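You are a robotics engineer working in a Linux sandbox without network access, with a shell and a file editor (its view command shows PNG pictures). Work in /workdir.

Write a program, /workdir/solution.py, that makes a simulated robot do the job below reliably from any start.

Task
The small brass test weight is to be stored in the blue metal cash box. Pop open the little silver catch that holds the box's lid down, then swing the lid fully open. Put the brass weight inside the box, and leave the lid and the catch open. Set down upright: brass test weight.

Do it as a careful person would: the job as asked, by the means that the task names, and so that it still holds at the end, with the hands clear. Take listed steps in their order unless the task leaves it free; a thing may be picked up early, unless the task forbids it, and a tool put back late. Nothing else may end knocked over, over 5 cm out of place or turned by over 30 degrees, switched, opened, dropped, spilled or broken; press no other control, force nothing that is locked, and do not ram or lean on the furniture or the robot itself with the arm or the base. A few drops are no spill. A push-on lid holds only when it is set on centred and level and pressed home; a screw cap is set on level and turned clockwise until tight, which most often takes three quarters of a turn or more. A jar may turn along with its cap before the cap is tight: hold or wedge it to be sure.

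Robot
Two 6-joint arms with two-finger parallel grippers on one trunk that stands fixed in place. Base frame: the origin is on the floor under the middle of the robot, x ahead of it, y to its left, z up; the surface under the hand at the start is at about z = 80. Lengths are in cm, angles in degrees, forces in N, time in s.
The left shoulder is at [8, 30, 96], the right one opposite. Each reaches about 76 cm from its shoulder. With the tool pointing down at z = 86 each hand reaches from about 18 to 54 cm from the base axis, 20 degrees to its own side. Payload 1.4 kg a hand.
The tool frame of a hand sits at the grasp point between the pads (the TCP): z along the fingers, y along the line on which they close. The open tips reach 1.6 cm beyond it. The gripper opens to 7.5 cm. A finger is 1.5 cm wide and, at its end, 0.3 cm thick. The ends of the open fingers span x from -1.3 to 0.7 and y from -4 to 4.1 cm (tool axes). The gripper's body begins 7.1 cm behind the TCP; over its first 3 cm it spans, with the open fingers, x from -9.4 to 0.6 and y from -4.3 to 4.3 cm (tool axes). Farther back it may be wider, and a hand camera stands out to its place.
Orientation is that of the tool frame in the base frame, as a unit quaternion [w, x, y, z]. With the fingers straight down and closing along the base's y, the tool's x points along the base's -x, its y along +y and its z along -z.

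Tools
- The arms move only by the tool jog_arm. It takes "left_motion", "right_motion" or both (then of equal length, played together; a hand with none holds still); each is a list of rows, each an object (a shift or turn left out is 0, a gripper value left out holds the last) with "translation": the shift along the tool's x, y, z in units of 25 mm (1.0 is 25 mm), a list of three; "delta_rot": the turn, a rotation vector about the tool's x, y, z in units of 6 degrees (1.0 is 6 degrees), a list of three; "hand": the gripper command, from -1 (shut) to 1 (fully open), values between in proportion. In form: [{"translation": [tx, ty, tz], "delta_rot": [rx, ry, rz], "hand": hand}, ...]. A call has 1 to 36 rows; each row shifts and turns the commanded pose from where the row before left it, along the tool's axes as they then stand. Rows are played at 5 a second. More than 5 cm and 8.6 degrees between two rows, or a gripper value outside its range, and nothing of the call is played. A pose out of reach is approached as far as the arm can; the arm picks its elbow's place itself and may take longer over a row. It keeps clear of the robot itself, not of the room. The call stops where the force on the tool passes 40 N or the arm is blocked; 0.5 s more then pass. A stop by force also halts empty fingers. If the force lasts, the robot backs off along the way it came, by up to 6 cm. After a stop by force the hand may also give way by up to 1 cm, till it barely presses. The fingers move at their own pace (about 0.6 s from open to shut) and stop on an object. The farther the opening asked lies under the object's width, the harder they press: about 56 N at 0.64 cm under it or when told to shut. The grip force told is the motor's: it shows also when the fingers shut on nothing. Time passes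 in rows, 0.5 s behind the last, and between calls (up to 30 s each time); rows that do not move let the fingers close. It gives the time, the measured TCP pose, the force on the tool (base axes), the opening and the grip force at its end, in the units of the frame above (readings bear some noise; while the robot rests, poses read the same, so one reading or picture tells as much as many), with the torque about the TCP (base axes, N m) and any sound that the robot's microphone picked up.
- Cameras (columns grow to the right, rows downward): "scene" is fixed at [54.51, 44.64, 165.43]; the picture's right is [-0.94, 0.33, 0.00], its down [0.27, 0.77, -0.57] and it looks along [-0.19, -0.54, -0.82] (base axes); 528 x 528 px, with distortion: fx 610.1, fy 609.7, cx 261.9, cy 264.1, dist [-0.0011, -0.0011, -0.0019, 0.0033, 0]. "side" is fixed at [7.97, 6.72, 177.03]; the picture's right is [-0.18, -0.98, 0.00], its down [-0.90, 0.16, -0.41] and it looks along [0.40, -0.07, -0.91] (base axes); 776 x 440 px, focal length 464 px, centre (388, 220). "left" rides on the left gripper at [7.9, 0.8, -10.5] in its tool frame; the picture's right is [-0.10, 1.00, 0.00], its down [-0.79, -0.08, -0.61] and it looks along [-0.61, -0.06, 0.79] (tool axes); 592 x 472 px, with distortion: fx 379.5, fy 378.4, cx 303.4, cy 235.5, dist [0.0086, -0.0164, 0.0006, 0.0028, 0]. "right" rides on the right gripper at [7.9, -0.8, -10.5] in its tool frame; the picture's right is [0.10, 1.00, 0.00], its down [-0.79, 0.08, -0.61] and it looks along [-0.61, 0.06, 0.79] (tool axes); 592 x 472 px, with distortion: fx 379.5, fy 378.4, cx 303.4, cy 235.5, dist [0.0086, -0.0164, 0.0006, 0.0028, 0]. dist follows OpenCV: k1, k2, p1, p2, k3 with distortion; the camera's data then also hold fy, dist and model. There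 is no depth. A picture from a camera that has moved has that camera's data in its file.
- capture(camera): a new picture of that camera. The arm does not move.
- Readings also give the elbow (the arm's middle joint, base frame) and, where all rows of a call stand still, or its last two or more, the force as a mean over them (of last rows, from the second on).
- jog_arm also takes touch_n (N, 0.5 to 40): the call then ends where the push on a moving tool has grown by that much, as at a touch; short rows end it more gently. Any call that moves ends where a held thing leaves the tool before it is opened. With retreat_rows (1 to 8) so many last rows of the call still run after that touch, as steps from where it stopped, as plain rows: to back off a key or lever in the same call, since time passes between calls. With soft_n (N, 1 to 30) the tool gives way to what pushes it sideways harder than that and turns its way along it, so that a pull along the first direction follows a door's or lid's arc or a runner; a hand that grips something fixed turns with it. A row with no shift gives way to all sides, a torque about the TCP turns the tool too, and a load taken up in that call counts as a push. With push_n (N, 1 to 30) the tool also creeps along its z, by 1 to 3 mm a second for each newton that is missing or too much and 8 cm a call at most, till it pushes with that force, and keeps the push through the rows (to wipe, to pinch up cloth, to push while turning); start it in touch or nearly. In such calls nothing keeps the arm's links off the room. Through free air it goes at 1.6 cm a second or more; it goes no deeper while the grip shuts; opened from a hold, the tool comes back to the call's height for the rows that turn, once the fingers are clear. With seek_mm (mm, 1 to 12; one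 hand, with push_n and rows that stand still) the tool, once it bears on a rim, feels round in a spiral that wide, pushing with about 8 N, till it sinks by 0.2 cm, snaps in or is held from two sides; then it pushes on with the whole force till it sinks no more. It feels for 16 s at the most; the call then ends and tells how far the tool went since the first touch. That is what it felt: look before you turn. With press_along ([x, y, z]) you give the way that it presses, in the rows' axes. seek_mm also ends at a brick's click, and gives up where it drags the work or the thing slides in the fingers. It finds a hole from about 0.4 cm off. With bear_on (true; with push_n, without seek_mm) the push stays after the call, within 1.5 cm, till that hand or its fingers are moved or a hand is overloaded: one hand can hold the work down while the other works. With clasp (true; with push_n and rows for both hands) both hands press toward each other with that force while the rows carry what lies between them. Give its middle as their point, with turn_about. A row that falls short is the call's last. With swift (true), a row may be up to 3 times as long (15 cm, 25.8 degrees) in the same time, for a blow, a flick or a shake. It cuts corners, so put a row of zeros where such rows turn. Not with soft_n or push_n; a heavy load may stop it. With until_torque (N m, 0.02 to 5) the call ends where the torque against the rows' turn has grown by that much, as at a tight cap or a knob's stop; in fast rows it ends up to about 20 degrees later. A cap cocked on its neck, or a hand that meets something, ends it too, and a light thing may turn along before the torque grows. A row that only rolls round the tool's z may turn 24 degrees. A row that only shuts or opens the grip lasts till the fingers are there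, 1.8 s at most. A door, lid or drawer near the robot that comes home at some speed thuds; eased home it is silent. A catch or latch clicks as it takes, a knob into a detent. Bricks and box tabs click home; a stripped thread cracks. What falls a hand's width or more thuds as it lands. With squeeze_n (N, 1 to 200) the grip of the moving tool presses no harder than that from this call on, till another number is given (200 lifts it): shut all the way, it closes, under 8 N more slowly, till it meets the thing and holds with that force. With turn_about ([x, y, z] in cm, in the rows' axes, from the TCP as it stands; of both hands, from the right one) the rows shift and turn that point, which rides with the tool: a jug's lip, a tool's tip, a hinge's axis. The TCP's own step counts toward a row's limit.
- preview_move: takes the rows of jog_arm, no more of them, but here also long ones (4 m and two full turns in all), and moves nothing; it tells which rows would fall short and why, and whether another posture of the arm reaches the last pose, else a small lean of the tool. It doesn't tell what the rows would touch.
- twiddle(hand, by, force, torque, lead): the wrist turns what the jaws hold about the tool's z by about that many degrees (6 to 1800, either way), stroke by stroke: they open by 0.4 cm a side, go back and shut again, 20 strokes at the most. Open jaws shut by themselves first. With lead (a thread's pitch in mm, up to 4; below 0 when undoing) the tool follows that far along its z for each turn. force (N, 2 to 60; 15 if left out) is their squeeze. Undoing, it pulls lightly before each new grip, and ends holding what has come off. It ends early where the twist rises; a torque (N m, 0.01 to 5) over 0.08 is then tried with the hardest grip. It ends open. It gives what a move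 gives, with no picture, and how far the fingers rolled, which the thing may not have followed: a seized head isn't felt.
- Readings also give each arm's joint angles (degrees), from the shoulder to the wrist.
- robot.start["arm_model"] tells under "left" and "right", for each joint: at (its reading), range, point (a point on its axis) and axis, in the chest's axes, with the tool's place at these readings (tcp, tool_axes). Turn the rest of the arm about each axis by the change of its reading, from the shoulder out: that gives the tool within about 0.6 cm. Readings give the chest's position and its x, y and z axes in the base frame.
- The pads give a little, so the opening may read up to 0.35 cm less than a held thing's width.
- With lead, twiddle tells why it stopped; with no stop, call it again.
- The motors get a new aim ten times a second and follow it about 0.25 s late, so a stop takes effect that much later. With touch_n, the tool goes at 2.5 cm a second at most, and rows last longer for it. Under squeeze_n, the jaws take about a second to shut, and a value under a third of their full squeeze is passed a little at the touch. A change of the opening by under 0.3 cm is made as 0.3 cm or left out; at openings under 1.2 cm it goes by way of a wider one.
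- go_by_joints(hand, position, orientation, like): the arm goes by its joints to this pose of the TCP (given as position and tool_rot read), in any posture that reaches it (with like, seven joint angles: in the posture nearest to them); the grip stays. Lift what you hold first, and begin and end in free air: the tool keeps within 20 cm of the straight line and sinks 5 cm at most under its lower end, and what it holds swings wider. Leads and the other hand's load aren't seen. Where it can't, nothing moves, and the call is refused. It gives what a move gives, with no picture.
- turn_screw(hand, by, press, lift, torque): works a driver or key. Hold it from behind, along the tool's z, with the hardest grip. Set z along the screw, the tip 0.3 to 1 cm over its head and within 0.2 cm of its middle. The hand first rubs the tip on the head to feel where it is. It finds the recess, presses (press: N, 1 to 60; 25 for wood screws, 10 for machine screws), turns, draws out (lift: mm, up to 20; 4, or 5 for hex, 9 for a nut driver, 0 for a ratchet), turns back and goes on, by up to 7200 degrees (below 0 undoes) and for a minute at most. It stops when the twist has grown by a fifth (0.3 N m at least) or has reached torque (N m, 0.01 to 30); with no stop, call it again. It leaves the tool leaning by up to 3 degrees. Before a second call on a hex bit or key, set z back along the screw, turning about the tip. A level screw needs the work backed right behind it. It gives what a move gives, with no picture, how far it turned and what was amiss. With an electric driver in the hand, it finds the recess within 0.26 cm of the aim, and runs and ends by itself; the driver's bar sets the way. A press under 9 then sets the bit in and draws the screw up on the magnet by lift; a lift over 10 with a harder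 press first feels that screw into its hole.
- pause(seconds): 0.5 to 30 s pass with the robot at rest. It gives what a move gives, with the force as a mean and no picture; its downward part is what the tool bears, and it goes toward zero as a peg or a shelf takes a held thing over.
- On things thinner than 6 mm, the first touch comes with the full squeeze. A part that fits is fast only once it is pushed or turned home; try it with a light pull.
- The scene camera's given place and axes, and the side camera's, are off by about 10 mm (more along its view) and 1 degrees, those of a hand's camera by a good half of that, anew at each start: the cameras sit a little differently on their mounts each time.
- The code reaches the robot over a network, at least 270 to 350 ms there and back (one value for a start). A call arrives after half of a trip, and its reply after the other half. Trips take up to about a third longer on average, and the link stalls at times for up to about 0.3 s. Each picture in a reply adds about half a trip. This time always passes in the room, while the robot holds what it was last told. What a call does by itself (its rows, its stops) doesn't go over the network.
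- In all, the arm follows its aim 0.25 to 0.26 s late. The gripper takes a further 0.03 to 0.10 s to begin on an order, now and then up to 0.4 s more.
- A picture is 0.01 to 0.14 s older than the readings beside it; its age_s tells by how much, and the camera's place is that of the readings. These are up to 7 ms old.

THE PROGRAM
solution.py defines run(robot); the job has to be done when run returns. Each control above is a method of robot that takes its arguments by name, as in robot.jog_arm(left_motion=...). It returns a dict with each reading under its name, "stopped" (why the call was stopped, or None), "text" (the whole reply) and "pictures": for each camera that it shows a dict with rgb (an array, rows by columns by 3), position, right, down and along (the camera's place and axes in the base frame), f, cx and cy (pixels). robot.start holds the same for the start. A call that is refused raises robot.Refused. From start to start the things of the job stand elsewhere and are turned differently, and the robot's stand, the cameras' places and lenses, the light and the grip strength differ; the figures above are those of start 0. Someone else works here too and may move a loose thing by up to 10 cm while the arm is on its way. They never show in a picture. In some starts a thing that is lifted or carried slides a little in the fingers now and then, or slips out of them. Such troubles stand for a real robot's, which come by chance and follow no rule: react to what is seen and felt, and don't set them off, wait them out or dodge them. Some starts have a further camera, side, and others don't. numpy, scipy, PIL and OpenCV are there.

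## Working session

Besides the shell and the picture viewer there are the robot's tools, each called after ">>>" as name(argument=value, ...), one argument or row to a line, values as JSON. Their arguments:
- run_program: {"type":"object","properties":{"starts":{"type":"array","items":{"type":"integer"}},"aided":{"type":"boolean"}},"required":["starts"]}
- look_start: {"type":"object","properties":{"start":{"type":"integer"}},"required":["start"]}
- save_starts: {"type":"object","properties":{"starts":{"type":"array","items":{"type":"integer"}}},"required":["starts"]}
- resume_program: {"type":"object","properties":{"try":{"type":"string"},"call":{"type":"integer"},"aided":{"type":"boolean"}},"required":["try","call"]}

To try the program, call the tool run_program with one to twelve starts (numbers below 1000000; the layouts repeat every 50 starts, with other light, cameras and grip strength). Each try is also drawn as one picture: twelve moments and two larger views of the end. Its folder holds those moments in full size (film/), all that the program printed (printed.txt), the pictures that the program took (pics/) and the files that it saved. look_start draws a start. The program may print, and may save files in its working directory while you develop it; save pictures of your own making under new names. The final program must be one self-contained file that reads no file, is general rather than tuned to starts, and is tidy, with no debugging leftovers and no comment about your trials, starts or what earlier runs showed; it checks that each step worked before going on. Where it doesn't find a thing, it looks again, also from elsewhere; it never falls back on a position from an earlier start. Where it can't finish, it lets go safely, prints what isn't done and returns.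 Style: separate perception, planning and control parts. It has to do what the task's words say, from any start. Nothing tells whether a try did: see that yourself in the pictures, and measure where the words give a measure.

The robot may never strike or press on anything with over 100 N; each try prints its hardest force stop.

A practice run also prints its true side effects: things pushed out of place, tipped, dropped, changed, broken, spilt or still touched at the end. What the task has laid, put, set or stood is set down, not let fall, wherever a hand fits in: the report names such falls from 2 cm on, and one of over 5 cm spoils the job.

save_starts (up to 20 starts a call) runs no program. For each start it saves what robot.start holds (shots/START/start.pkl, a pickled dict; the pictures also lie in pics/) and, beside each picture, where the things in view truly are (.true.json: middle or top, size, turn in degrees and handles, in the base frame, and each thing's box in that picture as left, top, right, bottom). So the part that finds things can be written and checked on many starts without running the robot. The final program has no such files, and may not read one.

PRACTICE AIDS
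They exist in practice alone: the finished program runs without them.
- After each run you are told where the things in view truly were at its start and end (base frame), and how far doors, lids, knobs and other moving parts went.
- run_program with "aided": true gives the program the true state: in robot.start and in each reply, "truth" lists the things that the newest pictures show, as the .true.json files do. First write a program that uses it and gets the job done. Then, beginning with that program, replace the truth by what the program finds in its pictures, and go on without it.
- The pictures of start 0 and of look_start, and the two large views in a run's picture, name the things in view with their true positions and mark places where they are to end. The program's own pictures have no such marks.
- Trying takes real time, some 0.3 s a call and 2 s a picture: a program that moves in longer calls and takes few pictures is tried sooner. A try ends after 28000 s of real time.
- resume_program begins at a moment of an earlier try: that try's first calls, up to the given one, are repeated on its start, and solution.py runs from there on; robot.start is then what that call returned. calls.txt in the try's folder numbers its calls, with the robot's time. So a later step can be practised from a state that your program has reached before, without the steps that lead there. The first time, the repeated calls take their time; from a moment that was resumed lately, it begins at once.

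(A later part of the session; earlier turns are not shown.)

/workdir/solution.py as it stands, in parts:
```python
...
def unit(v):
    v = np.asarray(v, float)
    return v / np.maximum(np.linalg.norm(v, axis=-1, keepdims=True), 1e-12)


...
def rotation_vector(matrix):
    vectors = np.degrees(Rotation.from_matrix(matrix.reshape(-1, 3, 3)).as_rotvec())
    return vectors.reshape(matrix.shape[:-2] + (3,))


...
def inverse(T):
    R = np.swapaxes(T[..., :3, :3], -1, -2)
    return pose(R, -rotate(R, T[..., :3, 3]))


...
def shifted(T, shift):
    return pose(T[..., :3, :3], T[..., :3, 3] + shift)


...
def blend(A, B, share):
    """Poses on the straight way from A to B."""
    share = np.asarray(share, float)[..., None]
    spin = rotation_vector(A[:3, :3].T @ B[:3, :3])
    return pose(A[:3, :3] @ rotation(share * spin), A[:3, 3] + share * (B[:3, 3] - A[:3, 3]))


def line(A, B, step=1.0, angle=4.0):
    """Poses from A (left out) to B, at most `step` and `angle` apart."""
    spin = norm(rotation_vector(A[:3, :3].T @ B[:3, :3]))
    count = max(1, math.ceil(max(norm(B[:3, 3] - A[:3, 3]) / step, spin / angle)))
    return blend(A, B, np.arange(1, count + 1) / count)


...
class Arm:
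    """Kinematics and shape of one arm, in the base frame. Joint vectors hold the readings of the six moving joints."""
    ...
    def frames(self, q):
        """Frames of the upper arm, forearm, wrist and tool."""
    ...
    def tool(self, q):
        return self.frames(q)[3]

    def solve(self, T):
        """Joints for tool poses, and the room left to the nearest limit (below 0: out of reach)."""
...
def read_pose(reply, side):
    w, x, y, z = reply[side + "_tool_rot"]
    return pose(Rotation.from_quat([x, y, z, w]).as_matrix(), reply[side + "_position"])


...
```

>>> resume_program(
  try="016_start24",
  call=175,
)

```text
start 24: the program ran to its end; ended at 379 s after 4 calls; force stops 0; side effects: test weight was dropped, not set down; brass test weight was let fall 10 cm into its place; picture: runs/017_start24/film.png
truly, at the start (base frame, cm): float box catch middle [64.3, -3.3, 85.5], turned to 0.0 degrees (shut 0.0, open 80.0); float box lid middle [60.5, -11.2, 87.9], turned to -0.0 degrees (shut 0.0, open 105.0); brass test weight middle [72.9, 4.8, 83.0], turned 150.0 degrees; float box middle [60.6, -11.5, 83.7], turned 157.0 degrees
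truly, at the end (base frame, cm): float box catch middle [64.4, -3.4, 84.7], turned to 79.1 degrees (shut 0.0, open 80.0); float box lid middle [56.2, -20.7, 95.8], turned to 105.0 degrees (shut 0.0, open 105.0); brass test weight middle [54.6, -10.3, 83.3], turned -178.0 degrees; float box top [60.3, -11.4, 80.3], turned 157.0 degrees; float box middle [60.3, -11.4, 83.7], turned 157.0 degrees; bruised tomato middle [95.5, -0.2, 83.0], turned -90.0 degrees
truly, parts that move: float box catch turns from 0 (shut) to 80 (open) degrees: 0 at the start, 0 to 80 on the way, 79.1 at the end; float box lid turns from 0 (shut) to 105 (open) degrees: -0 at the start, -0 to 105 on the way, 105 at the end; label roll lid turns from 0 (shut) to 105 (open) degrees: -0 at the start, -0 to -0 on the way, -0 at the end; dial scale needle turns from -45 (shut) to 390 (open) degrees: 0.2 at the start, 0.2 to 0.2 on the way, 0.2 at the end
straight 13.761893291789761 joints [23.6, 73.4, 0.0, 8.0, 84.4, 96.8, 19.1] solve (array([23.51064315, 68.08905766, 18.82047299, 78.87616076, 96.66388764,
       18.97616333]), np.float64(0.4020914973177696))
back [24.3, 66.9, 0.0, 8.0, 88.4, 96.7, 19.2] [53.01, -9.37, 94.22] None [24.2 61.4 19.4 82.5 96.7 19.2]
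goal [ 48.19959713 -11.53607687  98.65364175] [24.24156705 39.39885228 49.37103585 74.5332748  96.69081009 19.19678655]
joints [24.3, 66.9, 0.0, 8.0, 88.4, 96.7, 19.2] [53.01, -9.37, 94.22] None [24.2 61.4 19.4 82.5 96.7 19.2]
time: 375.4
left_position: [28.55, 42.62, 106.11]
left_tool_rot: [0.106, -0.202, 0.97, 0.088]
left_wrist_force: [3.7, -0.9, 2.1]
left_wrist_torque: [0.02, 0.07, 0.06]
left_width: 0.0
left_grip_force: 15.0
left_joint angles: [-24.4, -3.7, 0.0, 89.0, 80.6, 97.1, -1.8]
left_elbow: [6.29, 30.1, 122.32]
right_position: [53.01, -9.37, 94.22]
right_tool_rot: [0.156, -0.035, 0.987, 0.0]
right_wrist_force: [19.9, 8.3, 10.9]
right_wrist_torque: [0.02, -0.08, 0.03]
right_width: 7.45
right_grip_force: 0.1
right_joint angles: [24.3, 66.9, 0.0, 8.0, 88.4, 96.7, 19.2]
right_elbow: [30.01, -19.2, 106.31]
ches
still [24.5, 66.7, 0.0, 8.4, 88.3, 96.9, 19.3] [52.88, -9.22, 94.25] stopped in row 2 (right hand): the arm was blocked; the commanded pose is now the measured one [24.5 61.  20.1 82.3 96.9 19.3]
back [24.2, 64.4, 0.0, 12.0, 87.8, 96.6, 19.1] [52.48, -9.6, 94.7] None [24.3 62.2 16.4 85.5 96.7 19. ]
```

```bash
cd /workdir && cat > dev/probe.py <<'E'

def run(robot):
    import builtins
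    p=builtins.print
    s=robot.start
    arm=Arm(s,'right')
    p(s['arm_model']['right']['range'])
    def show(r,t): p(t,r['time'],r['right_joint angles'],r['right_position'],r['right_wrist_force'],r['stopped'])
    show(s,'start')
    q=arm.solve(read_pose(s,'right'))[0]; q2=q+(0,-22,30,-8,0,0); G=arm.tool(q2)
    x,y,z,w=Rotation.from_matrix(G[:3,:3]).as_quat()
    p('goal',G[:3,3],q2)
    try:
        r=robot.go_by_joints(hand='right',position=G[:3,3].tolist(),orientation=[w,x,y,z],like=np.insert(q2,2,0).tolist()); show(r,'joints'); p([l for l in r['text'].split('\n') if not l.startswith(('left_','right_','chest'))], list(r))
    except robot.Refused as e: p('refused',e)
    r=robot.pause(seconds=2); show(r,'pause')
    r=robot.jog_arm(right_motion=[{"translation":[0,0,-0.6]}]*4); show(r,'back')
E
(cat src/*.py; cat dev/probe.py) > solution.py
```

```text
(no output)
```

>>> resume_program(
  try="016_start24",
  call=175,
)

```text
start 24: the program ran to its end; ended at 379 s after 3 calls; force stops 0; side effects: test weight was dropped, not set down; brass test weight was let fall 10 cm into its place; picture: runs/018_start24/film.png
truly, at the start (base frame, cm): float box catch middle [64.3, -3.3, 85.5], turned to 0.0 degrees (shut 0.0, open 80.0); float box lid middle [60.5, -11.2, 87.9], turned to -0.0 degrees (shut 0.0, open 105.0); brass test weight middle [72.9, 4.8, 83.0], turned 150.0 degrees; float box middle [60.6, -11.5, 83.7], turned 157.0 degrees
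truly, at the end (base frame, cm): float box catch middle [64.4, -3.4, 84.7], turned to 79.1 degrees (shut 0.0, open 80.0); float box lid middle [56.2, -20.7, 95.8], turned to 105.0 degrees (shut 0.0, open 105.0); brass test weight middle [54.6, -10.3, 83.3], turned -178.0 degrees; float box top [60.3, -11.4, 80.3], turned 157.0 degrees; float box middle [60.3, -11.4, 83.7], turned 157.0 degrees; bruised tomato middle [95.5, -0.2, 83.0], turned -90.0 degrees
truly, parts that move: float box catch turns from 0 (shut) to 80 (open) degrees: 0 at the start, 0 to 79.1 on the way, 79.1 at the end; float box lid turns from 0 (shut) to 105 (open) degrees: -0 at the start, -0 to 105 on the way, 105 at the end
[[-148.0, 173.0], [-88.0, 118.0], [0.0, 0.0], [2.0, 175.0], [-88.0, 88.0], [2.0, 178.0], [-118.0, 118.0]]
start 372.4 [23.6, 73.4, 0.0, 8.0, 84.4, 96.8, 19.1] [54.35, -9.51, 88.79] [20.9, 9.5, 6.2] None
goal [ 50.04920651 -11.38098826  93.81542591] [23.51064315 46.08905766 48.82047299 70.87616076 96.66388764 18.97616333]
joints 373.7 [23.4, 72.9, 0.0, 8.0, 88.5, 96.6, 17.9] [52.86, -10.36, 89.13] [20.8, 10.3, 5.6] None
['time: 373.7'] ['stopped', 'text', 'time', 'left_position', 'left_tool_rot', 'left_wrist_force', 'left_wrist_torque', 'left_width', 'left_grip_force', 'left_joint angles', 'left_elbow', 'right_position', 'right_tool_rot', 'right_wrist_force', 'right_wrist_torque', 'right_width', 'right_grip_force', 'right_joint angles', 'right_elbow', 'chest position', 'chest axes', 'pictures']
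pause 376.5 [23.4, 72.9, 0.0, 8.0, 88.5, 96.6, 17.9] [52.86, -10.36, 89.13] [19.7, 8.9, 6.5] None
back 378.7 [23.7, 72.6, 0.0, 8.5, 88.4, 96.7, 18.0] [52.71, -10.13, 89.13] [0.9, 1.5, 1.3] stopped in row 4 (right hand): the arm was blocked; the commanded pose is now the measured one
```

```bash
cd /workdir && cat > dev/probe.py <<'E'

def run(robot):
    import builtins
    p=builtins.print
    s=robot.start
    arm=Arm(s,'right')
    def show(r,t): p(t,r['time'],r['right_joint angles'],r['right_position'],r['right_wrist_force'],r['stopped'])
    show(s,'start')
    q=arm.solve(read_pose(s,'right'))[0]; q2=q+(0,-42,45,-15,0,0); G=arm.tool(q2)
    x,y,z,w=Rotation.from_matrix(G[:3,:3]).as_quat()
    p('goal',G[:3,3],q2)
    try:
        r=robot.go_by_joints(hand='right',position=G[:3,3].tolist(),orientation=[w,x,y,z],like=np.insert(q2,2,0).tolist()); show(r,'joints')
    except robot.Refused as e: p('refused',e)
    r=robot.pause(seconds=1); show(r,'pause')
    for k in range(3):
        r=robot.jog_arm(right_motion=[{"translation":[0,0,-0.3]}]*2); show(r,'back')
E
(cat src/*.py; cat dev/probe.py) > solution.py
```

```text
(no output)
```

>>> resume_program(
  try="016_start24",
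  call=175,
)

```text
start 24: the program ran to its end; ended at 380 s after 5 calls; force stops 0; side effects: test weight was dropped, not set down; brass test weight was let fall 10 cm into its place; picture: runs/019_start24/film.png
truly, at the start (base frame, cm): float box catch middle [64.3, -3.3, 85.5], turned to 0.0 degrees (shut 0.0, open 80.0); float box lid middle [60.5, -11.2, 87.9], turned to -0.0 degrees (shut 0.0, open 105.0); brass test weight middle [72.9, 4.8, 83.0], turned 150.0 degrees; float box middle [60.6, -11.5, 83.7], turned 157.0 degrees
truly, at the end (base frame, cm): float box catch middle [64.4, -3.4, 84.7], turned to 79.1 degrees (shut 0.0, open 80.0); float box lid middle [56.2, -20.7, 95.8], turned to 105.0 degrees (shut 0.0, open 105.0); brass test weight middle [54.6, -10.3, 83.3], turned -178.0 degrees; float box top [60.3, -11.4, 80.3], turned 157.0 degrees; float box middle [60.3, -11.4, 83.7], turned 157.0 degrees
truly, parts that move: float box catch turns from 0 (shut) to 80 (open) degrees: 0 at the start, 0 to 79.1 on the way, 79.1 at the end; float box lid turns from 0 (shut) to 105 (open) degrees: -0 at the start, -0 to 105 on the way, 105 at the end
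start 372.4 [23.6, 73.4, 0.0, 8.0, 84.4, 96.8, 19.1] [54.35, -9.51, 88.79] [20.9, 9.5, 6.2] None
goal [ 47.46817078 -12.50382467 102.29544404] [23.51064315 26.08905766 63.82047299 63.87616076 96.66388764 18.97616333]
joints 373.6 [23.2, 61.7, 0.0, 8.0, 88.3, 96.1, 17.2] [53.33, -10.26, 98.71] [20.5, 10.1, 14.9] None
pause 375.4 [23.2, 61.7, 0.0, 8.0, 88.3, 96.1, 17.3] [53.34, -10.26, 98.7] [19.5, 8.7, 15.9] None
back 377.1 [23.5, 61.3, 0.0, 8.4, 88.3, 96.3, 17.4] [53.16, -10.06, 98.91] [0.9, 1.5, 1.9] stopped in row 2 (right hand): the arm was blocked; the commanded pose is now the measured one
back 378.4 [22.7, 58.9, 0.0, 12.2, 87.5, 95.9, 17.0] [52.95, -10.82, 99.28] [0.6, -1.2, -1.9] None
back 379.5 [23.1, 59.3, 0.0, 12.2, 88.2, 95.9, 17.0] [52.59, -10.66, 98.89] [-0.4, -1.3, -3.7] None
```

```bash
cd /workdir && cat > dev/probe.py <<'E'

def run(robot):
    import builtins
    p=builtins.print
    s=robot.start
    arm=Arm(s,'right')
    def show(r,t): p(t,r['right_joint angles'],r['right_position'],r['right_wrist_force'],r['stopped']); return r
    def goto(G):
        x,y,z,w=Rotation.from_matrix(G[:3,:3]).as_quat()
        return show(robot.go_by_joints(hand='right',position=G[:3,3].tolist(),orientation=[w,x,y,z]),'joints')
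    cur=[None]
    def jog(G,t,n=1):
        rows=[];last=cur[0]
        for T in blend(last,G,np.arange(1,n+1)/n):
            st,last=inverse(last)@T,T
            rows.append({"translation":(st[:3,3]/2.5).tolist(),"delta_rot":(rotation_vector(st[:3,:3])/6).tolist()})
        cur[0]=G; r=show(robot.jog_arm(right_motion=rows),t)
        if r['stopped']: cur[0]=read_pose(r,'right')
    def P(bend,out=0.0):
        q=np.array([23.5,55-bend/2,arm.straight+bend,75-bend/2,96,19]); T=arm.tool(q)
        fr=arm.frames(q); return shifted(T,out*unit(fr[2][:3,3]-fr[0][:3,3]))
    cur[0]=P(8); goto(cur[0])
    jog(P(0),'straight',2)
    for out in (0.0,0.3,0.6,1.0,1.0,2.0):
        jog(P(0,out),f'out{out}',2)
        jog(P(22),'in',2)
E
(cat src/*.py; cat dev/probe.py) > solution.py
```

```text
(no output)
```

>>> resume_program(
  try="016_start24",
  call=175,
)

```text
start 24: the program ran to its end; ended at 390 s after 14 calls; force stops 0; side effects: test weight was dropped, not set down; brass test weight was let fall 10 cm into its place; picture: runs/020_start24/film.png
truly, at the start (base frame, cm): float box catch middle [64.3, -3.3, 85.5], turned to 0.0 degrees (shut 0.0, open 80.0); float box lid middle [60.5, -11.2, 87.9], turned to -0.0 degrees (shut 0.0, open 105.0); brass test weight middle [72.9, 4.8, 83.0], turned 150.0 degrees; float box middle [60.6, -11.5, 83.7], turned 157.0 degrees
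truly, at the end (base frame, cm): float box catch middle [64.4, -3.4, 84.7], turned to 79.1 degrees (shut 0.0, open 80.0); float box lid middle [56.2, -20.7, 95.8], turned to 105.0 degrees (shut 0.0, open 105.0); brass test weight middle [54.6, -10.3, 83.3], turned -178.0 degrees; float box top [60.3, -11.4, 80.3], turned 157.0 degrees; float box middle [60.3, -11.4, 83.7], turned 157.0 degrees; bruised tomato middle [95.5, -0.2, 83.0], turned -90.0 degrees
truly, parts that move: float box catch turns from 0 (shut) to 80 (open) degrees: 0 at the start, 0 to 79.1 on the way, 79.1 at the end; float box lid turns from 0 (shut) to 105 (open) degrees: -0 at the start, -0 to 105 on the way, 105 at the end
joints [23.6, 57.2, 0.0, 9.6, 77.2, 96.3, 19.1] [56.7, -8.29, 103.56] [1.5, 0.8, 1.1] None
straight [23.6, 57.2, 0.0, 9.6, 77.2, 96.3, 19.1] [56.71, -8.31, 103.58] [0.7, -0.9, 1.8] None
out0.0 [23.6, 57.1, 0.0, 9.6, 77.2, 96.3, 19.1] [56.71, -8.32, 103.59] [1.3, -0.1, 1.4] None
in [23.4, 60.7, 0.0, 8.0, 82.4, 96.2, 19.0] [55.42, -9.04, 100.26] [20.7, 8.7, 14.3] None
out0.3 [23.6, 58.0, 0.0, 8.9, 77.8, 96.3, 19.1] [56.63, -8.28, 103.03] [1.0, -0.2, -2.1] None
in [23.4, 60.6, 0.0, 8.0, 82.4, 96.1, 19.0] [55.35, -9.06, 100.38] [19.5, 8.3, 13.7] None
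out0.6 [23.6, 57.8, 0.0, 9.4, 77.6, 96.3, 19.1] [56.63, -8.29, 102.99] [0.4, 0.2, -1.4] None
in [23.4, 60.4, 0.0, 8.0, 83.0, 96.1, 19.0] [55.17, -9.14, 100.48] [19.4, 9.0, 15.0] None
out1.0 [23.7, 58.2, 0.0, 8.6, 78.3, 96.3, 19.1] [56.48, -8.26, 102.9] [0.3, 0.0, -3.1] None
in [23.4, 60.6, 0.0, 8.0, 83.7, 96.2, 19.0] [54.9, -9.22, 100.24] [19.2, 9.2, 14.2] None
out1.0 [23.6, 59.4, 0.0, 8.3, 79.4, 96.3, 19.1] [56.29, -8.41, 101.79] [4.7, 2.0, -0.4] None
in [23.4, 60.5, 0.0, 8.0, 83.6, 96.2, 19.0] [54.91, -9.21, 100.3] [18.5, 8.5, 14.5] None
out2.0 [23.6, 57.4, 0.0, 9.2, 77.5, 96.2, 19.1] [56.64, -8.23, 103.49] [-0.7, -1.1, -2.6] None
in [23.4, 60.9, 0.0, 8.0, 83.7, 96.2, 19.0] [54.92, -9.18, 99.96] [20.1, 9.3, 14.9] None
```

```bash
cd /workdir && awk -F'[# ]' '$2>=178 && $2<=188' runs/016_start24/log.txt | grep "play r" | cut -c1-80; cat > dev/probe.py <<'E'

def run(robot):
    import builtins
    p=builtins.print
    s=robot.start
    arm=Arm(s,'right')
    def show(r,t): p(t,r['time'],r['right_joint angles'],r['right_position'],r['right_wrist_force'],r['stopped']); return r
    def goto(G,**k):
        x,y,z,w=Rotation.from_matrix(G[:3,:3]).as_quat()
        try: return show(robot.go_by_joints(hand='right',position=G[:3,3].tolist(),orientation=[w,x,y,z],**k),'joints')
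        except robot.Refused as e: p('refused',e)
    def Q(bend): return np.array([23.5,55-bend/2,arm.straight+bend,75-bend/2,96,19])
    goto(arm.tool(Q(6)))
    goto(arm.tool(Q(6)),like=np.insert(Q(6),2,0).tolist())
    goto(arm.tool(Q(15)),like=np.insert(Q(15),2,0).tolist())
    p(robot.preview_move(right_motion=[{"translation":[2,0,-2]}])['text'][-500:])
    goto(arm.tool(Q(45)),like=np.insert(Q(45),2,0).tolist())
    goto(arm.tool(Q(90)),like=np.insert(Q(90),2,0).tolist())
E
(cat src/*.py; cat dev/probe.py) > solution.py
```

```text
#181 play r tip[-7.97 38.44 22.65] lag[-0.    0.07  0.02] w7.45 T[c79.3 l96.4 b6
#182 play r tip[-3.92 37.01 23.07] lag[-0.02  0.19 -1.33] w7.45 T[c79.3 l96.4 b6
#186 play r tip[16.64 42.86 22.19] lag[-0.4   0.11  0.2 ] w7.45 T[c79.3 l96.4 b6
```

>>> resume_program(
  try="016_start24",
  call=175,
)

```text
start 24: the program ran to its end; ended at 380 s after 6 calls; force stops 0; side effects: test weight was dropped, not set down; brass test weight was let fall 10 cm into its place; picture: runs/021_start24/film.png
truly, at the start (base frame, cm): float box catch middle [64.3, -3.3, 85.5], turned to 0.0 degrees (shut 0.0, open 80.0); float box lid middle [60.5, -11.2, 87.9], turned to -0.0 degrees (shut 0.0, open 105.0); brass test weight middle [72.9, 4.8, 83.0], turned 150.0 degrees; float box middle [60.6, -11.5, 83.7], turned 157.0 degrees
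truly, at the end (base frame, cm): float box catch middle [64.4, -3.4, 84.7], turned to 79.1 degrees (shut 0.0, open 80.0); float box lid middle [56.2, -20.7, 95.8], turned to 105.0 degrees (shut 0.0, open 105.0); brass test weight middle [54.6, -10.3, 83.3], turned -178.0 degrees; float box top [60.3, -11.4, 80.3], turned 157.0 degrees; float box middle [60.3, -11.4, 83.7], turned 157.0 degrees; bruised tomato middle [95.5, -0.2, 83.0], turned -90.0 degrees
truly, parts that move: float box catch turns from 0 (shut) to 80 (open) degrees: 0 at the start, 0 to 79.1 on the way, 79.1 at the end; float box lid turns from 0 (shut) to 105 (open) degrees: -0 at the start, -0 to 105 on the way, 105 at the end
joints 374.0 [23.5, 58.2, 0.0, 8.4, 78.3, 96.2, 19.1] [56.56, -8.38, 103.06] [1.2, 1.0, -1.3] None
joints 375.2 [23.5, 57.8, 0.0, 9.5, 77.5, 96.2, 19.1] [56.7, -8.4, 102.97] [1.2, 1.3, 0.9] None
joints 376.5 [23.2, 60.6, 0.0, 8.0, 81.5, 96.1, 19.0] [55.78, -9.0, 100.5] [21.0, 9.8, 16.9] None
right hand would fall short: row 1 (row 1: joint 3 at its end (1 is at the shoulder); short by 7.2 cm and 0.0 degrees; another posture of the arm reaches the last pose)
joints 378.6 [23.2, 60.2, 0.0, 8.1, 83.6, 96.1, 19.0] [54.96, -9.35, 100.55] [19.7, 8.1, 14.9] None
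joints 380.1 [23.2, 60.3, 0.0, 8.1, 84.7, 96.1, 19.0] [54.55, -9.53, 100.34] [20.1, 9.1, 16.1] None
```

```bash
cd /workdir && cat > dev/probe.py <<'E'

def run(robot):
    import builtins
    p=builtins.print
    s=robot.start
    arm=Arm(s,'right')
    def show(r,t): p(t,r['right_joint angles'],r['right_position'],r['right_wrist_force'],(r['stopped'] or '')[:60]); return r
    def goto(G):
        x,y,z,w=Rotation.from_matrix(G[:3,:3]).as_quat()
        return show(robot.go_by_joints(hand='right',position=G[:3,3].tolist(),orientation=[w,x,y,z]),'joints')
    cur=[None]
    def jog(G,t,**k):
        rows=[];last=cur[0]
        for T in line(last,G,2.0,5.0):
            st,last=inverse(last)@T,T
            rows.append({"translation":(st[:3,3]/2.5).tolist(),"delta_rot":(rotation_vector(st[:3,:3])/6).tolist()})
        cur[0]=G; r=show(robot.jog_arm(right_motion=rows,**k),t)
        if r['stopped']: cur[0]=read_pose(r,'right')
    def P(sh,bend,wr): return arm.tool(np.array([23.5,sh,arm.straight+bend,wr,96,19]))
    cur[0]=P(50,6,72); goto(cur[0])
    jog(P(45,6,80),'a')
    jog(P(45,6,88),'b')
    jog(P(45,6,94),'c')
    jog(P(40,16,90),'d')
    jog(P(30,36,75),'e')
    jog(P(20,56,60),'f')
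E
(cat src/*.py; cat dev/probe.py) > solution.py
```

```text
(no output)
```

>>> resume_program(
  try="016_start24",
  call=175,
)

```text
start 24: the program ran to its end; ended at 382 s after 7 calls; force stops 0; side effects: test weight was dropped, not set down; brass test weight was let fall 10 cm into its place; picture: runs/022_start24/film.png
truly, at the start (base frame, cm): float box catch middle [64.3, -3.3, 85.5], turned to 0.0 degrees (shut 0.0, open 80.0); float box lid middle [60.5, -11.2, 87.9], turned to -0.0 degrees (shut 0.0, open 105.0); brass test weight middle [72.9, 4.8, 83.0], turned 150.0 degrees; float box middle [60.6, -11.5, 83.7], turned 157.0 degrees
truly, at the end (base frame, cm): float box catch middle [64.4, -3.4, 84.7], turned to 79.1 degrees (shut 0.0, open 80.0); float box lid middle [56.2, -20.7, 95.8], turned to 105.0 degrees (shut 0.0, open 105.0); brass test weight middle [54.6, -10.3, 83.3], turned -178.0 degrees; float box top [60.3, -11.4, 80.3], turned 157.0 degrees; float box middle [60.3, -11.4, 83.7], turned 157.0 degrees
truly, parts that move: float box catch turns from 0 (shut) to 80 (open) degrees: 0 at the start, 0 to 79.1 on the way, 79.1 at the end; float box lid turns from 0 (shut) to 105 (open) degrees: -0 at the start, -0 to 105 on the way, 105 at the end
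joints [23.5, 57.5, 0.0, 8.3, 79.2, 96.2, 19.1] [56.19, -8.55, 103.54] [5.0, 2.6, 0.6] 
a [23.4, 53.4, 0.0, 8.3, 86.7, 96.1, 19.0] [52.93, -10.11, 105.94] [7.6, 3.5, 4.5] 
b [23.4, 45.0, 0.0, 21.4, 87.8, 96.2, 18.9] [49.69, -11.46, 106.47] [4.2, 2.2, 1.6] 
c [23.3, 42.7, 0.0, 25.4, 88.3, 96.1, 18.8] [48.57, -12.06, 106.38] [8.3, 2.1, 3.3] 
d [23.2, 38.3, 0.0, 33.3, 84.8, 95.9, 18.8] [47.94, -12.31, 106.38] [8.9, 3.3, 6.1] 
e [23.2, 29.3, 0.0, 52.6, 70.1, 95.8, 18.8] [48.33, -12.11, 105.15] [4.1, 0.8, 0.6] 
f [23.2, 20.1, 0.0, 71.0, 55.9, 95.7, 18.9] [47.74, -12.38, 103.83] [7.6, 2.1, 4.0]
```

```bash
cd /workdir && awk -F'[# ]' '($2>=74 && $2<=89)||($2>=93 && $2<=108)||($2>=112 && $2<=130)||$2==134||($2>=150&&$2<=165)||$2==169' runs/016_start36/log.txt | grep -v "see_box\|read_catch" | sed 's/ l-0.0 b.*//; s/ w0.0 T\[/ /; s/play r //; s/slack.*//' | cut -c1-170
```

```text
#75 tip[ 2.95 -8.8  11.59] lag[-0.05 -0.13 -0.53] c7.6
#76 tip[ 2.44 -8.66 10.66] lag[-0.12  0.16 -1.21] c7.6
#77 tip[ 2.02 -8.76 10.82] lag[ 0.06  0.28 -0.97] c7.6
#78 tip[ 1.61 -8.79 10.43] lag[-0.06  0.16 -1.11] c7.6
#79 tip[ 1.38 -8.6  10.16] lag[ 0.01  0.23 -1.15] c7.6
#80 tip[ 1.02 -8.59  9.88] lag[-0.03  0.23 -1.22] c7.6
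#81 tip[ 0.67 -8.68  9.82] lag[-0.05  0.19 -1.04] c7.6
#82 tip[ 0.53 -8.63  9.59] lag[ 0.08  0.24 -0.97] c7.6
#83 tip[ 0.34 -8.59  9.67] lag[ 0.17  0.29 -0.63] c7.8
#84 tip[ 0.25 -8.56  9.64] lag[ 0.32  0.36 -0.32] c7.8
#85 tip[ 0.17 -8.55  9.65] lag[0.46 0.42 0.03] c8.1
#86 tip[ 0.21 -8.56  9.58] lag[0.69 0.46 0.33] c8.1
#87 tip[ 0.16 -8.57  9.58] lag[0.87 0.52 0.67] c8.5
#88 tip[ 0.05 -8.58  9.58] lag[0.97 0.55 1.01] c9.7
#89 tip[-0.   -8.58  9.55] lag[1.11 0.58 1.36] c10.3
#93 push_catch right -2.5 40-40 tip[ 1.79 -8.7  10.63] way[-0.76  0.01 -0.65] len3.7 z[ 0.91  0.08 -0.42] x[-0.38 -0.28 -0.88] 
#94 tip[ 0.87 -4.57 12.9 ] lag[-0.34 -0.23 -0.86] c10.3
#96 tip[ 2.44 -7.89  9.92] lag[-0.04  0.14  0.72] c10.3
#98 tip[ 2.01 -8.11  8.88] lag[ 0.03  0.08 -0.58] c10.3
#99 tip[ 1.62 -8.18 10.62] lag[-0.02  0.12 -0.75] c10.3
#100 tip[ 1.36 -8.11  9.79] lag[-0.08  0.24 -1.05] c10.3
#101 tip[ 1.14 -8.31  9.66] lag[ 0.02  0.17 -0.96] c10.3
#102 tip[ 0.8  -8.4   9.49] lag[ 0.02  0.15 -0.92] c10.3
#103 tip[ 0.55 -8.4   9.32] lag[ 0.11  0.21 -0.89] c10.4
#104 tip[ 0.41 -8.36  9.47] lag[ 0.31  0.33 -0.57] c10.6
#105 tip[ 0.36 -8.36  9.49] lag[ 0.54  0.44 -0.29] c10.9
#106 tip[ 0.25 -8.4   9.47] lag[ 0.72  0.52 -0.04] c11.8
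#107 tip[ 0.04 -8.38  9.39] lag[0.79 0.65 0.18] c14.6
#108 tip[ 0.02 -8.4   9.37] lag[1.04 0.77 0.45] c15.0
#112 push_catch right -2.3 40-40 tip[ 1.27 -8.26  9.62] way[-0.89 -0.2  -0.41] len3.1 z[ 0.75 -0.36 -0.56] x[-0.67 -0.45 -0.6 ] 
#113 tip[-0.   -3.69 14.03] lag[ 0.14  0.03 -0.85] c15.1
#115 tip[ 1.37 -7.13 10.86] lag[0.11 0.12 0.94] c15.1
#117 tip[ 1.29 -7.27 10.11] lag[ 0.13  0.16 -0.32] c15.1
#118 tip[ 0.84 -7.56 10.7 ] lag[-0.08  0.16 -0.85] c15.1
#119 tip[ 0.73 -7.72 10.51] lag[-0.05  0.2  -0.79] c15.1
#120 tip[ 0.58 -7.94 10.28] lag[-0.04  0.18 -0.68] c15.1
#121 tip[ 0.32 -8.17  9.72] lag[-0.11  0.13 -0.92] c15.1
#122 tip[ 0.16 -8.33  9.67] lag[-0.03  0.22 -0.75] c15.1
#123 tip[-0.11 -8.63  9.45] lag[-0.09  0.14 -0.71] c15.1
#124 tip[-0.09 -8.69  9.44] lag[ 0.13  0.27 -0.45] c15.1
#125 tip[-0.06 -8.79  9.38] lag[ 0.37  0.35 -0.24] c15.2
#126 tip[-0.06 -8.84  9.33] lag[ 0.63  0.45 -0.02] c15.2
#127 tip[-0.12 -8.86  9.29] lag[0.84 0.57 0.2 ] c15.7
#128 tip[-0.28 -9.08  9.31] lag[0.94 0.5  0.48] c17.0
#129 tip[-0.41 -9.24  9.21] lag[1.06 0.44 0.71] c18.1
#130 tip[-0.44 -9.24  9.24] lag[1.27 0.53 1.09] c18.7
#134 push_catch right -2.2 40-40 tip[ 0.5  -8.01  9.96] way[-0.57 -0.57 -0.59] len4.0 z[ 0.64 -0.21 -0.74] x[-0.35 -0.94 -0.04] 
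#134 PRINT A step failed: the catch does not follow. T[c18.8
#151 tip[ 1.38 -8.17 10.26] lag[-0.1   0.15 -1.45] c18.8
#152 tip[ 1.25 -8.45 10.88] lag[ 0.14  0.07 -0.71] c18.8
#153 tip[ 0.98 -8.42 10.32] lag[ 0.1   0.12 -0.91] c18.8
#154 tip[ 0.63 -8.5  10.06] lag[ 0.04  0.15 -0.91] c18.8
#155 tip[ 0.31 -8.68  9.87] lag[-0.03  0.1  -0.83] c18.8
#156 tip[ 0.11 -8.7   9.56] lag[ 0.01  0.18 -0.83] c18.8
#157 tip[-0.14 -8.87  9.22] lag[ 0.03  0.15 -0.9 ] c18.8
#158 tip[-0.37 -9.01  9.26] lag[ 0.07  0.14 -0.61] c18.8
#159 tip[-0.44 -9.13  9.23] lag[ 0.23  0.1  -0.32] c18.9
#160 tip[-0.46 -9.14  9.18] lag[ 0.42  0.12 -0.03] c19.0
#161 tip[-0.54 -9.14  9.13] lag[0.58 0.16 0.25] c19.9
#162 tip[-0.56 -9.23  9.11] lag[0.78 0.12 0.56] c20.3
#163 tip[-0.7  -9.28  9.03] lag[0.87 0.09 0.82] c22.3
#164 tip[-0.83 -9.29  8.97] lag[0.95 0.08 1.13] c24.2
#165 tip[-0.96 -9.32  8.9 ] lag[1.02 0.09 1.43] c25.6
#169 push_catch right -1.9 40-40 tip[ 0.82 -8.47 10.2 ] way[-0.69 -0.29 -0.66] len3.6 z[ 0.47 -0.5  -0.72] x[0.75 0.66 0.03] 
```

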